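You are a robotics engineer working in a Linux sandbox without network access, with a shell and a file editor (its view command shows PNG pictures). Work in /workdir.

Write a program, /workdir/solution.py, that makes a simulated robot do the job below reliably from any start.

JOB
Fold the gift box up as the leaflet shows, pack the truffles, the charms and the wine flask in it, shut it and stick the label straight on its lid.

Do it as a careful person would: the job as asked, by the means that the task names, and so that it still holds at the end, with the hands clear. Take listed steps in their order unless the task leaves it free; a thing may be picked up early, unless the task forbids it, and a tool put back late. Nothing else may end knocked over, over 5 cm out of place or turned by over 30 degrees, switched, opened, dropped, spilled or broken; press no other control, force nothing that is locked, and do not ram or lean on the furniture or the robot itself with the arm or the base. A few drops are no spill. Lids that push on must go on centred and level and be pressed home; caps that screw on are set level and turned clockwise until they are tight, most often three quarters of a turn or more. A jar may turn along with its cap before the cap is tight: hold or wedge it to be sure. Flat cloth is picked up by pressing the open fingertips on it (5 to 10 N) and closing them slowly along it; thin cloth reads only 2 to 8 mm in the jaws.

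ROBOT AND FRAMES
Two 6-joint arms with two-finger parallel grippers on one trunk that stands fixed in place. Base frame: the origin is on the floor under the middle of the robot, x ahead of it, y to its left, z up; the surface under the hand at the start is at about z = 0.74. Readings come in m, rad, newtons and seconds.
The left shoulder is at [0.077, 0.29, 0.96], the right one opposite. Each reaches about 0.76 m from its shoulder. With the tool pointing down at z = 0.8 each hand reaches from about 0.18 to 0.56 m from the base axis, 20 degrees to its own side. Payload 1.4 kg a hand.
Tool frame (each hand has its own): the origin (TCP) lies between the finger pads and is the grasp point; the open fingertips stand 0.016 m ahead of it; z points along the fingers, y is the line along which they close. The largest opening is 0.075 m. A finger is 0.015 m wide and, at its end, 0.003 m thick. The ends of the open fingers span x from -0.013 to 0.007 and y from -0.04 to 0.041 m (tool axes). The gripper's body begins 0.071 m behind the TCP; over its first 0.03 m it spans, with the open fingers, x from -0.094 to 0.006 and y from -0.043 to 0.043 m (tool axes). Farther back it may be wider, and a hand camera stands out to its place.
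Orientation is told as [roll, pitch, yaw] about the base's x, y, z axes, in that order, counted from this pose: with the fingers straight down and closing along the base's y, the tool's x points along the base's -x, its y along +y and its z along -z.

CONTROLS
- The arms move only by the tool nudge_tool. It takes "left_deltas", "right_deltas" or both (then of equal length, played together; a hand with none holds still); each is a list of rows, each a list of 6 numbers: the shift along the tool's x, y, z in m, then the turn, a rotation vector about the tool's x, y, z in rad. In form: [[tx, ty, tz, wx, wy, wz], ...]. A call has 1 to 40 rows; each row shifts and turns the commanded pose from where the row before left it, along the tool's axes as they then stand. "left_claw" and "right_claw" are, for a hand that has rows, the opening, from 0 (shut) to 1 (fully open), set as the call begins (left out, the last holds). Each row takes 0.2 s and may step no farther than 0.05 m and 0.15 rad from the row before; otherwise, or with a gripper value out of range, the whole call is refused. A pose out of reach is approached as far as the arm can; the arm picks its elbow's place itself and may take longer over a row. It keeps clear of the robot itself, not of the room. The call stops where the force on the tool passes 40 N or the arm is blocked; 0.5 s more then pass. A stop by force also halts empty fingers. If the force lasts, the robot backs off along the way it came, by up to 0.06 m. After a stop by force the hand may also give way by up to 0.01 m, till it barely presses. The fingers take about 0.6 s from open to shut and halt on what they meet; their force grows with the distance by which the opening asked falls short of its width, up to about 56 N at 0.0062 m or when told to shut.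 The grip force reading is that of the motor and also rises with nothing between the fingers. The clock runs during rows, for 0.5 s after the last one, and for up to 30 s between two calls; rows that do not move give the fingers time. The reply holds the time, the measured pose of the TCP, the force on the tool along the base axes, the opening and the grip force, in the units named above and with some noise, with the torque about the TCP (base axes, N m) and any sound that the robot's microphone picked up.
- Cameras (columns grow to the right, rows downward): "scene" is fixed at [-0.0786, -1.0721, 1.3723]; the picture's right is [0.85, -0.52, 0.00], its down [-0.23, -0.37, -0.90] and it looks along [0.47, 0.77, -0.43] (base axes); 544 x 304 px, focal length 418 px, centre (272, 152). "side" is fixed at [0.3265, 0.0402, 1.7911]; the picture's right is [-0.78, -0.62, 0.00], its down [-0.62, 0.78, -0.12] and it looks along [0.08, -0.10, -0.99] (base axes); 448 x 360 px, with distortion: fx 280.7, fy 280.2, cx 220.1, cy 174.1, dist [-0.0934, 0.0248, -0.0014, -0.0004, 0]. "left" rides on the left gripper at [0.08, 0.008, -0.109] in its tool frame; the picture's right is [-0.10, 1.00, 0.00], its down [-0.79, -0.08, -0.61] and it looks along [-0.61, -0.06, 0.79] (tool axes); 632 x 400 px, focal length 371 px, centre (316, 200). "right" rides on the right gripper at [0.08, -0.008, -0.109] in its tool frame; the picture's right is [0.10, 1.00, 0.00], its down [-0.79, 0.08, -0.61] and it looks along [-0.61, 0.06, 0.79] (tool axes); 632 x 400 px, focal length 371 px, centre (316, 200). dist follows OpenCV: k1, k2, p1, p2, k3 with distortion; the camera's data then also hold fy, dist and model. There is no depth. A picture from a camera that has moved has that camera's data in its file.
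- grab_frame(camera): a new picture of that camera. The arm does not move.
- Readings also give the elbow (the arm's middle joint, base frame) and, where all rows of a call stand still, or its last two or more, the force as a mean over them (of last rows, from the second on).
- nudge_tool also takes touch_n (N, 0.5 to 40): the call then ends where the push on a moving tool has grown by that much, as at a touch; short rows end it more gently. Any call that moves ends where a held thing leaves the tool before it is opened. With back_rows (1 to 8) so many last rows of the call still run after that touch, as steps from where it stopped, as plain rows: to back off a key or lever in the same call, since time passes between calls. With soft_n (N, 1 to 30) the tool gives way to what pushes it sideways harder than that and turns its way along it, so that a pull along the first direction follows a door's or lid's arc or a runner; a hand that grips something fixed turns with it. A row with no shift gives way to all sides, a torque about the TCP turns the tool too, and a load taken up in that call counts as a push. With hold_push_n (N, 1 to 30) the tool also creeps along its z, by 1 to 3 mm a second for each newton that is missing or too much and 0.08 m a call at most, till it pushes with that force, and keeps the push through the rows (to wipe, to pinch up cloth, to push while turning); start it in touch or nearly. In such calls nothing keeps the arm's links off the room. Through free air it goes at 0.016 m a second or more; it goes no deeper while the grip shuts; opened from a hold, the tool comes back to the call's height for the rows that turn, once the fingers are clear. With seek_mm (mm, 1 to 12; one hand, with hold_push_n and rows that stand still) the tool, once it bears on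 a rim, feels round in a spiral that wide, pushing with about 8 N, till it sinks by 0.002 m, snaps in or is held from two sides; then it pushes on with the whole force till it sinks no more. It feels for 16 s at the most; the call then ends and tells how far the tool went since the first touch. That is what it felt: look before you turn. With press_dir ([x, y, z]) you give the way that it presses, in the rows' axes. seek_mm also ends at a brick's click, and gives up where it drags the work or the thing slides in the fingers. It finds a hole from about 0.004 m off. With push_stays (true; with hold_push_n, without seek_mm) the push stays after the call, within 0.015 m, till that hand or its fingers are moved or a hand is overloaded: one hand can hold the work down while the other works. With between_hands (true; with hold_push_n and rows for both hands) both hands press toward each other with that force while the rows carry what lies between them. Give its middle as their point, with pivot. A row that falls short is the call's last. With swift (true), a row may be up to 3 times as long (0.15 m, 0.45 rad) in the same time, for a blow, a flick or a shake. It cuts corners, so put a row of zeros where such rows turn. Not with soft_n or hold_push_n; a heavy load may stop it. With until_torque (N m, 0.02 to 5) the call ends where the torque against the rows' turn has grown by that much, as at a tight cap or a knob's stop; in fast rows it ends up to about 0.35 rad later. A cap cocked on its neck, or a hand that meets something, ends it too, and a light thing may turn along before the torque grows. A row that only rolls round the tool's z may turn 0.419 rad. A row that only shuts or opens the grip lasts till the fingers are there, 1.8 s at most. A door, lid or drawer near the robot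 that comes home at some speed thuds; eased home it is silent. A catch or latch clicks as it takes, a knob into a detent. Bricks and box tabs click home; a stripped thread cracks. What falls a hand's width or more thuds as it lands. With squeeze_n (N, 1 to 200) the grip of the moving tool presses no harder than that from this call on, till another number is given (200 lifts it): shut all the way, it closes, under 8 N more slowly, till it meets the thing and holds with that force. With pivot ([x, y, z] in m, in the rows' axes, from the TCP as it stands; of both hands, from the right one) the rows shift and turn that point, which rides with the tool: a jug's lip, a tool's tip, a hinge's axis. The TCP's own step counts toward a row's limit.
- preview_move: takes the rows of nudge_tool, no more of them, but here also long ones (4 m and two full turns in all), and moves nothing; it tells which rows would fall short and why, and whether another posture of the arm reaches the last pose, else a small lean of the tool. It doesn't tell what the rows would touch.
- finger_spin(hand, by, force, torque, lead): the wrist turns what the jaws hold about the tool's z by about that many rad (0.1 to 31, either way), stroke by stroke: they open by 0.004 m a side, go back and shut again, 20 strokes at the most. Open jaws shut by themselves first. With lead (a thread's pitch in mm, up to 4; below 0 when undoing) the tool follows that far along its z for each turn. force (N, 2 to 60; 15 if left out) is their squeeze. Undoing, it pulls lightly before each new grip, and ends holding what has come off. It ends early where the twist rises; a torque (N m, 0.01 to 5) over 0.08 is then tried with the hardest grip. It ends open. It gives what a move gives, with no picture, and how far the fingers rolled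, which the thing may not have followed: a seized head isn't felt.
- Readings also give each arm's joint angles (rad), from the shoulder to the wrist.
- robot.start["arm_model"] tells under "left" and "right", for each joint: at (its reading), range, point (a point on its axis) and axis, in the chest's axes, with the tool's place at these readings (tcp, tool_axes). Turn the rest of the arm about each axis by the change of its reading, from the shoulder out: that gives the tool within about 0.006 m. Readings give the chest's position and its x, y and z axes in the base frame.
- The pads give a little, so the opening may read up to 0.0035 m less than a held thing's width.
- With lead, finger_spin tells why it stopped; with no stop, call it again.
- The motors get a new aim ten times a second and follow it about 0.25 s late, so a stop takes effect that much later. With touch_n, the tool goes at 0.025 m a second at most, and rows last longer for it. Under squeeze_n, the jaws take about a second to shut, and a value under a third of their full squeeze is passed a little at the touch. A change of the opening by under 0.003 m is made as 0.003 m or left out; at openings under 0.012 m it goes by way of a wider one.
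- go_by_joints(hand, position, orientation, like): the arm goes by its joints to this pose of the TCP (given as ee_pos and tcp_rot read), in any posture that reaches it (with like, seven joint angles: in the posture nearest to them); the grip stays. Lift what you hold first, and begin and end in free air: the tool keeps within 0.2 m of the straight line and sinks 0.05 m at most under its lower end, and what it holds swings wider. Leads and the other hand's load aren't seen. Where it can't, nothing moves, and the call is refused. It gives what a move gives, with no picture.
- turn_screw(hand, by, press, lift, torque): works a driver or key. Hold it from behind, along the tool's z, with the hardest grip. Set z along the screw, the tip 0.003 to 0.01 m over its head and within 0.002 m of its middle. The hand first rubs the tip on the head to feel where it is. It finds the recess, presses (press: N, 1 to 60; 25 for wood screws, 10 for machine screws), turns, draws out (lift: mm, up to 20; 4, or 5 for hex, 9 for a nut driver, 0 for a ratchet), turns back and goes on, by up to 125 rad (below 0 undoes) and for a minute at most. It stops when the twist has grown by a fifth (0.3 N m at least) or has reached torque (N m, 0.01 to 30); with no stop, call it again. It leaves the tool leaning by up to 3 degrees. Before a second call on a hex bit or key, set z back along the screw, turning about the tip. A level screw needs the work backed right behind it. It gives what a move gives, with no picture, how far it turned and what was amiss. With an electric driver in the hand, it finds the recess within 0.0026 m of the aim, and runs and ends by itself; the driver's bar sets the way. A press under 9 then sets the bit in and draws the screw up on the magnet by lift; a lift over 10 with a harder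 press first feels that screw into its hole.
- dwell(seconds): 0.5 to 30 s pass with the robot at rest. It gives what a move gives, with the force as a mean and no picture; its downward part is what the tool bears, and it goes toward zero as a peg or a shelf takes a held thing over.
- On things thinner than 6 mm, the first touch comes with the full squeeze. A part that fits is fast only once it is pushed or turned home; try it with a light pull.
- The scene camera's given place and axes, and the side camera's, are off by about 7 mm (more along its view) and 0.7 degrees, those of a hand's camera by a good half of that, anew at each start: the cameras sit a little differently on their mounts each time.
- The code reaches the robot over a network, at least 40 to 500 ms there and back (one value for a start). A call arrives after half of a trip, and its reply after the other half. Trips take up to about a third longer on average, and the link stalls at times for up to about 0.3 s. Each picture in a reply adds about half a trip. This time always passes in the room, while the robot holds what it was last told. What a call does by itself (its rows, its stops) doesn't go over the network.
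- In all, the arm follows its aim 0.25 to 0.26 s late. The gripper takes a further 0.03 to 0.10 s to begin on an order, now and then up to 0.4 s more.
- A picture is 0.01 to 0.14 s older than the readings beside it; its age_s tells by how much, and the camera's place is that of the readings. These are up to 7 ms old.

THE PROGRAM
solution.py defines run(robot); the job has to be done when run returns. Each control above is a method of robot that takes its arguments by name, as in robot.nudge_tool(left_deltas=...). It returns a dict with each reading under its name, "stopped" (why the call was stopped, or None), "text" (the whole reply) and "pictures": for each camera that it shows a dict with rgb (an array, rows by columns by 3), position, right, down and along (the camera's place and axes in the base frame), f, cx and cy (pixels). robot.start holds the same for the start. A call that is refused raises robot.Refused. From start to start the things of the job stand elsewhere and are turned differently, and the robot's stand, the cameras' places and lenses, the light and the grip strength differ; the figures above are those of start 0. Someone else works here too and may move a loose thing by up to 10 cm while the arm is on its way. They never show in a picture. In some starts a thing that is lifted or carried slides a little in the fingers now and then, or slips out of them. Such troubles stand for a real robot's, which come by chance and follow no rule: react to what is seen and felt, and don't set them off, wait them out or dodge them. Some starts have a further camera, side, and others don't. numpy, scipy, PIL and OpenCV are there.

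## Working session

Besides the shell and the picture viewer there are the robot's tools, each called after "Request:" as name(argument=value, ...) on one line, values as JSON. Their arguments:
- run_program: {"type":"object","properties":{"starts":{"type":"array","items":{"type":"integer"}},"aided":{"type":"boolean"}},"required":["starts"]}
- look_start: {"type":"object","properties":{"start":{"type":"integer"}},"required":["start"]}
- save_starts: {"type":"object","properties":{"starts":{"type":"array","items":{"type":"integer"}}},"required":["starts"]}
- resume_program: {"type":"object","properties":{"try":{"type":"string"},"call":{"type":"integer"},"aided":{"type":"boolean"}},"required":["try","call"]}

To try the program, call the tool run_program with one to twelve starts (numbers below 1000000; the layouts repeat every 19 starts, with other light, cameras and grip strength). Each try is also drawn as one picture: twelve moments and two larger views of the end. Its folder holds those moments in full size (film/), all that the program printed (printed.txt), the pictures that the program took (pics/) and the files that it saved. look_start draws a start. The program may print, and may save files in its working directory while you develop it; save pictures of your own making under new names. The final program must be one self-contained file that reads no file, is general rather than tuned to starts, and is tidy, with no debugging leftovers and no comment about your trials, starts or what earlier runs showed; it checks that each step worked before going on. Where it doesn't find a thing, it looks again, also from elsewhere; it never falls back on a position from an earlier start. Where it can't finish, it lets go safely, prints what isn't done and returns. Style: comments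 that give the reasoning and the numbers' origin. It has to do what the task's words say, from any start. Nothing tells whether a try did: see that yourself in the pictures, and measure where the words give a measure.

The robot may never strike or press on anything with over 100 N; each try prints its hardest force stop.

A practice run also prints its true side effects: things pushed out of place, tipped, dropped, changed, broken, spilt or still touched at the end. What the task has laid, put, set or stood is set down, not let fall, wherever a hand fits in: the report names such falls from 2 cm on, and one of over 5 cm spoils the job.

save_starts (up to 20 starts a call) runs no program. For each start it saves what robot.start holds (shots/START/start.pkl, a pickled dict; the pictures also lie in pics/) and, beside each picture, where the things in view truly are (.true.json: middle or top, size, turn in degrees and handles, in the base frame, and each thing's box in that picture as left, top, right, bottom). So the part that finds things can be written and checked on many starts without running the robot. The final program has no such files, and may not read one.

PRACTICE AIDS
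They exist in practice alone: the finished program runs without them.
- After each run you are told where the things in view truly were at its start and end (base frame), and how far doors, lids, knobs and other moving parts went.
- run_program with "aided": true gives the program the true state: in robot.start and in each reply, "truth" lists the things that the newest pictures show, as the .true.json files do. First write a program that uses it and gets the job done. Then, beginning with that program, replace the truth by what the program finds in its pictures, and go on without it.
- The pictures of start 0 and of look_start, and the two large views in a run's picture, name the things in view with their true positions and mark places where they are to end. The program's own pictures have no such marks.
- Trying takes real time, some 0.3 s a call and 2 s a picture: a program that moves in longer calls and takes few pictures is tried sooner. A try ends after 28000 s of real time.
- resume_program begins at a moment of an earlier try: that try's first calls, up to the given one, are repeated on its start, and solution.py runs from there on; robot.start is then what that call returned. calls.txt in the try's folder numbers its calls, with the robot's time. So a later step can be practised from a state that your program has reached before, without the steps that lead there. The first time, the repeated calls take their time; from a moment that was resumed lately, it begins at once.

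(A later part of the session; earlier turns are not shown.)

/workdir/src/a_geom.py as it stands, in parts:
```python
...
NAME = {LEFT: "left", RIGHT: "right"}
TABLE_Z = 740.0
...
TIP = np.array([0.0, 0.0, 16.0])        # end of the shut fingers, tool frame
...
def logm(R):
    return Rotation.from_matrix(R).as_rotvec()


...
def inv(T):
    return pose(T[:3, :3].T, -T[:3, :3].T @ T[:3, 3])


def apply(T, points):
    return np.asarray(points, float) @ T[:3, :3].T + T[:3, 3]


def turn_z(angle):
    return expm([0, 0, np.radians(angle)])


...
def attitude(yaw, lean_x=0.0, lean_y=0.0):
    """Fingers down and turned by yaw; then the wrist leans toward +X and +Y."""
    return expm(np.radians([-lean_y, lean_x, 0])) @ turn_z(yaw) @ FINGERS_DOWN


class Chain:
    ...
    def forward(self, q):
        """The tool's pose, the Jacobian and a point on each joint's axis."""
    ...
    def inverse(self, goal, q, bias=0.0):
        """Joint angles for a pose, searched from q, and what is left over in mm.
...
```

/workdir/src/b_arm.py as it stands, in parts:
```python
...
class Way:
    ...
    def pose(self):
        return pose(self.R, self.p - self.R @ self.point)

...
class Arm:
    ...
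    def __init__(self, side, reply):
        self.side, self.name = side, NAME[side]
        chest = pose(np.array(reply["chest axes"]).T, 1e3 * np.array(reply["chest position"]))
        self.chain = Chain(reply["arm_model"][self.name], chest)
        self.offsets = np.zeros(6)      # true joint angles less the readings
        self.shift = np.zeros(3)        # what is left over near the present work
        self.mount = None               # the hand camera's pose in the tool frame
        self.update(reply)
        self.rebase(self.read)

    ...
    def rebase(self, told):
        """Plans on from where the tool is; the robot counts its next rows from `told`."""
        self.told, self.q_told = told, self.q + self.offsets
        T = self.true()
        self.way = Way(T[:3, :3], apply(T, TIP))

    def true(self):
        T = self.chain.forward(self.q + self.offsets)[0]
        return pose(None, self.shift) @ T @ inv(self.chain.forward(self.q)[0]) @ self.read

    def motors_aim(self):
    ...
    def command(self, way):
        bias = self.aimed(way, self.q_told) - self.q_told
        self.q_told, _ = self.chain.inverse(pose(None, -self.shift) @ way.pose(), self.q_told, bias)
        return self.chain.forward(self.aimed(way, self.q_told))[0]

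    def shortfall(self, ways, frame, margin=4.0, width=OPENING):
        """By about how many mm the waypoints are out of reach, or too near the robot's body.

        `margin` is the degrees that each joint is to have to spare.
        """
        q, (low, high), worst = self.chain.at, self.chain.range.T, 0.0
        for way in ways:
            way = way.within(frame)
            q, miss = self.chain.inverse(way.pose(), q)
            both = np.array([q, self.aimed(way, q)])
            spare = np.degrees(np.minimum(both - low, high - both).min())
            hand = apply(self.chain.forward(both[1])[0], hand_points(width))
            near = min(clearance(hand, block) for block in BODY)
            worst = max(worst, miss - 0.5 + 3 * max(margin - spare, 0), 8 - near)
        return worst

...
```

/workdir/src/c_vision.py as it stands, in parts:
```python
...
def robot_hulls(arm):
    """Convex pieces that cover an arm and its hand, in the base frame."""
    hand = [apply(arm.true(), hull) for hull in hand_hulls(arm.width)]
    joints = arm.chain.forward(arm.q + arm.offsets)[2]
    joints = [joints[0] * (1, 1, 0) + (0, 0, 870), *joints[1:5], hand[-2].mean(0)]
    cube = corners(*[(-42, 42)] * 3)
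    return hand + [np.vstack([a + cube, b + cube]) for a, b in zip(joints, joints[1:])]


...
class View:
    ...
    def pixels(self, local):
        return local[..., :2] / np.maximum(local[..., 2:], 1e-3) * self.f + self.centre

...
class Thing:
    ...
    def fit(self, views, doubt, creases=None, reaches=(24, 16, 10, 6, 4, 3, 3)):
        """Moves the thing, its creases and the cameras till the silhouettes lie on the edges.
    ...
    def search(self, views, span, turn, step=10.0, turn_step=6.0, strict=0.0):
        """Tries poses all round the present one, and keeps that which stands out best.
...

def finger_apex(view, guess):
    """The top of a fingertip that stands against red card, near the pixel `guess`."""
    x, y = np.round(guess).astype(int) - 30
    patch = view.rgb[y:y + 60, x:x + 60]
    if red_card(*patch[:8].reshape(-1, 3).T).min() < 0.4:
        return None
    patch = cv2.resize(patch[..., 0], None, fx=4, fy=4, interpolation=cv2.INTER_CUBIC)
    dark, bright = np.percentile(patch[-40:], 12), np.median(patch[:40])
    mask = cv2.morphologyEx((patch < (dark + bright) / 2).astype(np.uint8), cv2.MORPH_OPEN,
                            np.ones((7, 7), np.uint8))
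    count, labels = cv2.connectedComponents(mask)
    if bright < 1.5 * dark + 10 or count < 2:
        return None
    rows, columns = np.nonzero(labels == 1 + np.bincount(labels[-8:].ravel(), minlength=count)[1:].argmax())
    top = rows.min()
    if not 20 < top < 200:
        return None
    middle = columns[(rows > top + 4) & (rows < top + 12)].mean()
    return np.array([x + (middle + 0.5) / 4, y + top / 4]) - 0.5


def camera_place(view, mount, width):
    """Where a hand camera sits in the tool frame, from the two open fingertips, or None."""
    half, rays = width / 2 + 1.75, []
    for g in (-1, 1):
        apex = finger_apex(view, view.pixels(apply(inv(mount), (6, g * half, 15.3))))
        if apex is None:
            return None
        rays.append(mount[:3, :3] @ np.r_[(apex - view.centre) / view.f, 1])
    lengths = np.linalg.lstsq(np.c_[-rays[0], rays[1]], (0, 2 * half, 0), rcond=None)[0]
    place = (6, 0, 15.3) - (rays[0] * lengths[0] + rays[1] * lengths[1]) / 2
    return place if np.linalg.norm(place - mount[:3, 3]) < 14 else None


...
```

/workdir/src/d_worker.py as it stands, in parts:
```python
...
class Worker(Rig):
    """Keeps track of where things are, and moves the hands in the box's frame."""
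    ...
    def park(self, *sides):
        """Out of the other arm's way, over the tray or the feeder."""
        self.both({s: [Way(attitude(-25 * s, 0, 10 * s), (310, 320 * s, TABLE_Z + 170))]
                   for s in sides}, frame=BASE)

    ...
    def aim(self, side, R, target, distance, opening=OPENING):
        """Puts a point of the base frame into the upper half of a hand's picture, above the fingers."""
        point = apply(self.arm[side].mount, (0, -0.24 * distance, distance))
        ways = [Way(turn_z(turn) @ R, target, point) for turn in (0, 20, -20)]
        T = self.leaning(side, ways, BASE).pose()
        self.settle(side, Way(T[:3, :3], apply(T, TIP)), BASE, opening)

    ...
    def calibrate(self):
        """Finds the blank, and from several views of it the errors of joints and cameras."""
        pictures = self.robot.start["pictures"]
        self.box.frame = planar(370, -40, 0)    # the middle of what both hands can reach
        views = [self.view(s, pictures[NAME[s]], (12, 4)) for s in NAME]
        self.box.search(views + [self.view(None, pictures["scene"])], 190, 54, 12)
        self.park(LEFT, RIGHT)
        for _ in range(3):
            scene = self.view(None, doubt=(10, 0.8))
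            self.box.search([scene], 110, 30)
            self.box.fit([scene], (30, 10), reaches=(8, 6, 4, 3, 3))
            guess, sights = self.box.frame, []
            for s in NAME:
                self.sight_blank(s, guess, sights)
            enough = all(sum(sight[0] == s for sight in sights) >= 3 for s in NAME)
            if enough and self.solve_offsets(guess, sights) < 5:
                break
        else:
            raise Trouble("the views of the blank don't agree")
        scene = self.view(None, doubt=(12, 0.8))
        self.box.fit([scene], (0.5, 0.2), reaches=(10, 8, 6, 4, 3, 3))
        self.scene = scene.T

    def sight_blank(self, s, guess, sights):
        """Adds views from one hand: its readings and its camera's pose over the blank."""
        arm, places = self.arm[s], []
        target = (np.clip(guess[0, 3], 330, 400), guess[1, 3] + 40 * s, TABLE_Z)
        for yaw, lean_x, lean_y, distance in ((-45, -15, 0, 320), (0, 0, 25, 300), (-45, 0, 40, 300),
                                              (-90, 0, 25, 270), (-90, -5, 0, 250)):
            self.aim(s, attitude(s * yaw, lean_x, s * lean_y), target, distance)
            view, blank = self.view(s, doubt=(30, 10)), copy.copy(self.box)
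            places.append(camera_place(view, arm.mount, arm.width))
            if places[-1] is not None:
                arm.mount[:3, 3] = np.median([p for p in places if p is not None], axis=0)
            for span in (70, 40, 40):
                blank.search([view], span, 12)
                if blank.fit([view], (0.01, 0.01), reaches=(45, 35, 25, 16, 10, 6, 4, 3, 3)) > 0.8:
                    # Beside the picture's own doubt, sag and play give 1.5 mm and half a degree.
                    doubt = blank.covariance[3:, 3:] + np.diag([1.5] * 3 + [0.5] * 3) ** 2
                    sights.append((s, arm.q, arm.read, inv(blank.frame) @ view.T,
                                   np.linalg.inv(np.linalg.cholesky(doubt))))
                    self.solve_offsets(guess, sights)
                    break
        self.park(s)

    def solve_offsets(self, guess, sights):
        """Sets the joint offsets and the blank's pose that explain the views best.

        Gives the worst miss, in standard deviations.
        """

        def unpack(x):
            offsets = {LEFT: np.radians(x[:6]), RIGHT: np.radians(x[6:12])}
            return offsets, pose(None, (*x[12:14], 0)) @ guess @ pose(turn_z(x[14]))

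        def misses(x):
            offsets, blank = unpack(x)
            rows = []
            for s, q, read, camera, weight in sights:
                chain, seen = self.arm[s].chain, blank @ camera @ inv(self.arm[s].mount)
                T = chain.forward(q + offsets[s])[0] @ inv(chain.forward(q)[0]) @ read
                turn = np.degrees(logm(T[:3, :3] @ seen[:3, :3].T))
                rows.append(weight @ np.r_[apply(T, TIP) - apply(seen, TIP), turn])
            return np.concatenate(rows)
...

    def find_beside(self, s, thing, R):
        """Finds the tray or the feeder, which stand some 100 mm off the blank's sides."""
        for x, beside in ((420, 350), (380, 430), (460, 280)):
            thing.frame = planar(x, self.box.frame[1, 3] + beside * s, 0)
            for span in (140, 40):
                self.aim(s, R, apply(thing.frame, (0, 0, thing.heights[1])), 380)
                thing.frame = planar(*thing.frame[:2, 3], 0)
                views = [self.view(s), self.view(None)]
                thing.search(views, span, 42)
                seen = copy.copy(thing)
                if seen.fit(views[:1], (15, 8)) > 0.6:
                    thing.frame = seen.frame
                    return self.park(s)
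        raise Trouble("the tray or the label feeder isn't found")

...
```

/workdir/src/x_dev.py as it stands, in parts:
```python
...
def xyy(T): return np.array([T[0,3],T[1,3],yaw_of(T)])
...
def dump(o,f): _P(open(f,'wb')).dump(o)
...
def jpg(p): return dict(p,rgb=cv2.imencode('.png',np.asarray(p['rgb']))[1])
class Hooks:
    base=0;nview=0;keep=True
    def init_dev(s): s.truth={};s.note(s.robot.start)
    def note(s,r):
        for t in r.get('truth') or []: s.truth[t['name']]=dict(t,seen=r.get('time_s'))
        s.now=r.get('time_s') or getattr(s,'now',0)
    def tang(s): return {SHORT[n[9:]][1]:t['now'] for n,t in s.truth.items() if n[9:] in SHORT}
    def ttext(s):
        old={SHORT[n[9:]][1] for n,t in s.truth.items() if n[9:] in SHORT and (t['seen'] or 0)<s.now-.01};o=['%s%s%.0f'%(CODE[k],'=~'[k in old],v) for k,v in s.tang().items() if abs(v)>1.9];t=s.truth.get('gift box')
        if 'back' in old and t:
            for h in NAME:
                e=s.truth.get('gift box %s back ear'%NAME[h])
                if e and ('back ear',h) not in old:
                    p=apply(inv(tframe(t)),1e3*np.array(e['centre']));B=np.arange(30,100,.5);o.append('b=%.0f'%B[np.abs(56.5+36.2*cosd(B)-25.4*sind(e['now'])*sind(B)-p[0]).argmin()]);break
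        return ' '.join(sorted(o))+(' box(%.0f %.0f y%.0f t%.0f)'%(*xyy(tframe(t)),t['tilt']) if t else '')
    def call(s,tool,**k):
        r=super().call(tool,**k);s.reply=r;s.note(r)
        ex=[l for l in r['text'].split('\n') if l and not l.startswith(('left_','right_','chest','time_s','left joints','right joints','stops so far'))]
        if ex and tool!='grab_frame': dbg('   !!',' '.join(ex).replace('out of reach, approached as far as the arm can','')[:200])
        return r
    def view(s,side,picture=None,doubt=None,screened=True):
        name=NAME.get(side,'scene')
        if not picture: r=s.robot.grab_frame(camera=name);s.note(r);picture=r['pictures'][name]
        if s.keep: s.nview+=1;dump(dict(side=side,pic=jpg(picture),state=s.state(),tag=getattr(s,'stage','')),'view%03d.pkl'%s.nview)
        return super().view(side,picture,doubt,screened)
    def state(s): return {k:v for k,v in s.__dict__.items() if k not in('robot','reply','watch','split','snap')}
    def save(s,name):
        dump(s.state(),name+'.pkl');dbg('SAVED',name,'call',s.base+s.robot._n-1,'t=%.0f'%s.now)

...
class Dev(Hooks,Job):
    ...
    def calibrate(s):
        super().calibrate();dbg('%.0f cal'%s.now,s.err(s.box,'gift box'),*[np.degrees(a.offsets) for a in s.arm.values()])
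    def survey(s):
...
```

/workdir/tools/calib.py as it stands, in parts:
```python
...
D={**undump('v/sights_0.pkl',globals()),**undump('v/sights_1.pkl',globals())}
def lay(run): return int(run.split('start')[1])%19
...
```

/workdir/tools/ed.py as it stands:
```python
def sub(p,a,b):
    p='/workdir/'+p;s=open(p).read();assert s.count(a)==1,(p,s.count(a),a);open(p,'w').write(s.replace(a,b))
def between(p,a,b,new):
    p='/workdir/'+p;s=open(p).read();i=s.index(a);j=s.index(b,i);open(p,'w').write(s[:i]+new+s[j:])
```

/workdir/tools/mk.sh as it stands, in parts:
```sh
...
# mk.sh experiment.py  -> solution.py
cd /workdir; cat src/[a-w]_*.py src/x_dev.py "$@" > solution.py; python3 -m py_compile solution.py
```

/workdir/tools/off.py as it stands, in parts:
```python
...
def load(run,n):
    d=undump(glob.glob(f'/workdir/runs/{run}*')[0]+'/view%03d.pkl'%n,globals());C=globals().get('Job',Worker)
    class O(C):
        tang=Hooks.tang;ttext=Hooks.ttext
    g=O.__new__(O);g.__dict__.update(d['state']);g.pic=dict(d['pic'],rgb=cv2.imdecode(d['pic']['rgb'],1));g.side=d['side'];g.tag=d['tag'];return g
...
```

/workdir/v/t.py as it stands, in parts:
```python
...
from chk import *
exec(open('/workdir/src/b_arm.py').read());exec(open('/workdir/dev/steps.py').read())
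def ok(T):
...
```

```bash
cd /workdir && PYTHONPATH=tools python3 - <<'E'
from ed import *
sub('src/b_arm.py','''        self.offsets = np.zeros(6)      # true joint angles less the readings
''','''        self.set_errors(np.zeros(6), np.zeros(3))
''')
sub('src/b_arm.py','''    def true(self):
        T = self.chain.forward(self.q + self.offsets)[0]
        return pose(None, self.shift) @ T @ inv(self.chain.forward(self.q)[0]) @ self.read
''','''    def set_errors(self, offsets, at_start):
        """Takes the true joint angles less the readings, and the tool's error in its first posture.

        What the offsets don't explain of that is put down to where the whole arm stands.
        """
        self.offsets = np.radians(offsets)
        self.stand = at_start - (self.chain.forward(self.chain.at + self.offsets)[0] - self.chain.tool)[:3, 3]

    def calibrated(self, q, read):
        """The tool's pose at these readings."""
        T = pose(None, self.stand) @ self.chain.forward(q + self.offsets)[0]
        return T @ inv(self.chain.forward(q)[0]) @ read

    def true(self):
        return pose(None, self.shift) @ self.calibrated(self.q, self.read)
''')
sub('src/b_arm.py','self.chain.inverse(pose(None, -self.shift) @ way.pose(), self.q_told, bias)','self.chain.inverse(pose(None, -self.stand - self.shift) @ way.pose(), self.q_told, bias)')
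sub('src/b_arm.py','q, miss = self.chain.inverse(way.pose(), q)','q, miss = self.chain.inverse(pose(None, -self.stand) @ way.pose(), q)')
sub('src/c_vision.py','joints = arm.chain.forward(arm.q + arm.offsets)[2]\n','joints = arm.chain.forward(arm.q + arm.offsets)[2] + arm.stand\n')
between('src/c_vision.py','def finger_apex(','    dark, bright = ','''def finger_apex(red, guess):
    """The top of a dark fingertip in a picture's red channel, near the pixel `guess`."""
    x, y = np.round(guess).astype(int) - 30
    patch = cv2.resize(red[y:y + 60, x:x + 60], None, fx=4, fy=4, interpolation=cv2.INTER_CUBIC)
''')
between('src/c_vision.py','def camera_place(','        if apex is None:','''def camera_place(views, mount, width):
    """Where a hand camera sits in the tool frame, from the two open fingertips, or None.

    They stay put from view to view, while card, wood and shadows change behind them.
    """
    red = np.percentile([view.rgb[..., 0] for view in views], 65, axis=0).astype(np.float32)
    view, half, rays = views[0], width / 2 + 1.75, []
    for g in (-1, 1):
        apex = finger_apex(red, view.pixels(apply(inv(mount), (6, g * half, 15.3))))
''')
between('src/d_worker.py','    def sight_blank(','    def find_beside(','''    def sight_blank(self, s, guess, sights):
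        """Adds views from one hand: its readings and its camera's pose over the blank."""
        arm, views = self.arm[s], []
        target = (np.clip(guess[0, 3], 330, 400), guess[1, 3] + 40 * s, TABLE_Z)
        for yaw, lean_x, lean_y, distance in ((-45, -15, 0, 320), (0, 0, 25, 300), (-45, 0, 40, 300),
                                              (-90, 0, 25, 270), (-90, -5, 0, 250)):
            self.aim(s, attitude(s * yaw, lean_x, s * lean_y), target, distance)
            view, blank = self.view(s, doubt=(30, 10)), copy.copy(self.box)
            views.append(view)
            for span in (70, 40, 40):
                blank.search([view], span, 12)
                if blank.fit([view], (0.01, 0.01), reaches=(45, 35, 25, 16, 10, 6, 4, 3, 3)) > 0.8:
                    # Beside the picture's own doubt, sag and play give 1.5 mm and 0.4 degrees.
                    doubt = blank.covariance[3:, 3:] + np.diag([1.5] * 3 + [0.4] * 3) ** 2
                    sights.append((s, arm.q, arm.read, inv(blank.frame) @ view.T,
                                   np.linalg.inv(np.linalg.cholesky(doubt))))
                    self.solve_errors(guess, sights)
                    break
        place = camera_place(views, arm.mount, arm.width)
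        if place is not None:
            arm.mount[:3, 3] = place
        self.park(s)
        return place is not None and sum(sight[0] == s for sight in sights) >= 3

    def solve_errors(self, guess, sights):
        """Sets the arms' errors and the blank's pose that explain the views best.

        Gives the worst miss, in standard deviations.
        """

        def misses(x):
            self.box.frame = pose(None, (*x[:2], 0)) @ guess @ pose(turn_z(x[2]))
            for arm, errors in zip(self.arm.values(), x[3:].reshape(2, 9)):
                arm.set_errors(errors[:6], errors[6:])
            rows = []
            for s, q, read, camera, weight in sights:
                T, seen = self.arm[s].calibrated(q, read), self.box.frame @ camera @ inv(self.arm[s].mount)
                turn = np.degrees(logm(T[:3, :3] @ seen[:3, :3].T))
                rows.append(weight @ np.r_[apply(T, TIP) - apply(seen, TIP), turn])
            return np.concatenate(rows)

        # The scene camera places the blank within 15 mm. The three joints of a wrist are off by
        # some degrees and the others hardly, yet at the start the tool is within a few mm.
        prior = np.array([15, 15, 1] + [0.5, 0.6, 0.5, 3, 2.5, 5, 3, 5, 2] * 2)
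        x = least_squares(lambda x: np.r_[misses(x), x / prior], np.zeros(len(prior))).x
        worst = np.abs(misses(x)).max()
        for arm in self.arm.values():
            arm.rebase(arm.told)
        return worst

''')
sub('src/d_worker.py','''            for s in NAME:
                self.sight_blank(s, guess, sights)
            enough = all(sum(sight[0] == s for sight in sights) >= 3 for s in NAME)
            if enough and self.solve_offsets(guess, sights) < 5:
''','''            enough = [self.sight_blank(s, guess, sights) for s in NAME]
            if all(enough) and self.solve_errors(guess, sights) < 4:
''')
sub('src/x_dev.py',"class Hooks:\n","Arm.stand=np.zeros(3)\nclass Hooks:\n")
sub('src/x_dev.py',"*[np.degrees(a.offsets) for a in s.arm.values()])","*[np.r_[np.degrees(a.offsets[3:]),a.stand] for a in s.arm.values()],'w%.1f'%s.worst)\n    def solve_errors(s,*a): s.worst=super().solve_errors(*a);return s.worst")
E
cat > /tmp/a.py <<'E'
import sys;sys.path.insert(0,'/workdir/tools')
from calib import *
out={};errs={}
for run in sorted(D,key=lay)[int(sys.argv[1])::2]:
    d=D[run];g=load(run,d['S'][0]['n']);g0=load(run,1);sights=[];ok=''
    for s in NAME:
        V=[Worker.view(h,s,h.pic) for h in (load(run,x['n']) for x in d['S'] if x['s']==s)];A=g.arm[s];A.mount=g0.arm[s].mount;p=camera_place(V,A.mount,A.width)
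        if p is None: ok+='none'
        else: A.mount[:3,3]=p
    for x in d['S']:
        r=x['res'][0];sights.append((x['s'],x['qq'],x['read'],r['cam'],np.linalg.inv(np.linalg.cholesky(r['cov']+np.diag([1.5]*3+[.4]*3)**2))))
    w=g.solve_errors(d['guess'],sights);print('%d %s'%(lay(run),run[9:]),ok,'w%.1f'%w,xyy(g.box.frame)-xyy(d['true']),end=' | ')
    out[run]={s:(A.offsets,A.stand,A.mount) for s,A in g.arm.items()}
dump(out,'v/errs_%s.pkl'%sys.argv[1])
E
export OMP_NUM_THREADS=1; (python3 /tmp/a.py 0 >/tmp/o1 & python3 /tmp/a.py 1 >/tmp/o2; wait); cat /tmp/o1 /tmp/o2 | tr -s ' '; echo; grep -a "carry\|flip\|look" runs/121_start160/dbg.txt | cut -c1-120
```

```text
0 57 w1.6 [-1.2 -0.2 0.1] | 0 152 w1.7 [-1.0 -0.8 -0.1] | 1 96 w1.8 [-1.3 1.9 -0.2] | 2 135 w1.4 [-0.8 -2.4 -0.8] | 3 155 w1.4 [-1.7 1.2 -0.1] | 4 80 w1.5 [-1.0 1.4 0.4] | 4 156 w1.3 [-1.2 1.4 0.3] | 5 157 w1.8 [ 0.3 -0.1 0.1] | 6 158 w1.2 [0.4 0.8 0.2] | 7 140 w1.6 [ 1.1 -0.0 -0.0] | 8 160 w1.6 [ 1.7 -4.9 0.1] | 9 66 w1.3 [-0.2 -3.2 0.5] | 9 66 w1.2 [ 0.0 -3.3 0.4] | 10 124 w1.2 [-1.4 4.9 -0.6] | 11 125 w1.7 [1.1 1.4 0.4] | 12 107 w1.2 [-1.7 -0.6 0.2] | 13 146 w1.2 [-2.6 -1.1 0.1] | 14 147 w1.5 [3.8 4.6 0.2] | 15 129 w2.5 [-0.9 -1.0 0.1] | 17 74 w1.4 [-1.0 -2.2 0.1] | 17 150 w1.4 [-1.5 -1.9 0.2] | 0 133 w1.7 [-0.5 -1.0 0.1] | 1 115 w1.8 [-0.6 1.9 -0.1] | 2 78 w1.5 [ 0.8 1.4 -0.9] | 3 60 w1.5 [-1.9 1.5 -0.1] | 4 61 w1.5 [-0.9 0.7 0.3] | 4 137 w1.4 [-0.7 0.8 0.3] | 5 81 w1.9 [-0.7 -0.1 -0.0] | 6 82 w1.2 [0.6 1.0 0.2] | 7 102 w1.6 [ 1.4 0.3 -0.1] | 7 159 none w3.2 [-3.8 7.0 0.5] | 8 103 w1.5 [ 2.0 -4.2 0.3] | 9 142 w1.3 [-0.4 -2.5 0.5] | 10 105 w1.6 [-2.4 7.3 -0.6] | 11 68 w1.8 [1.8 4.8 0.5] | 11 106 w1.6 [1.7 2.3 0.7] | 13 127 w1.8 [ 0.2 -4.8 0.4] | 14 128 w2.1 [2.7 4.1 0.3] | 14 166 w1.7 [1.7 4.0 0.4]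 | 16 130 w1.4 [-1.2 4.7 -0.2] | 17 93 w1.4 [ 0.4 -0.4 0.3] | 18 132 w2.1 [-1.6 -2.0 -0.6] | 
    look R v20 q0.97  e(6.3 8.4 y0.8)  sh [-0.8 -0.5  0.2]
    look L v22 q0.98  e(6.1 8.9 y0.6)  sh [ 1.6  2.5 -0.1]
124 c56 carry R   | F=85 box(304 -32 y4 t1)
    look L v24 q0.99  e(7.6 9.1 y0.7)  sh [ 1.3  0.0 -0.8]
    look L v26 q0.99  e(7.5 9.4 y1.3)  sh [ 0.9  2.7 -1.6]
166 c61 flip  | B~66 F~90 box(306 -36 y1 t0)
```

```bash
cd /workdir && ls && wc -l src/*.py && cat tools/mk.sh
```

```text
__pycache__
dev
old
pics
runs
shots
solution.py
src
start0
tools
v
   195 src/a_geom.py
   264 src/b_arm.py
   405 src/c_vision.py
   316 src/d_worker.py
   513 src/e_fold.py
   422 src/f_pack.py
    12 src/g_run.py
   131 src/x_dev.py
  2258 total
#!/bin/sh
# mk.sh experiment.py  -> solution.py
cd /workdir; cat src/[a-w]_*.py src/x_dev.py "$@" > solution.py; python3 -m py_compile solution.py
```

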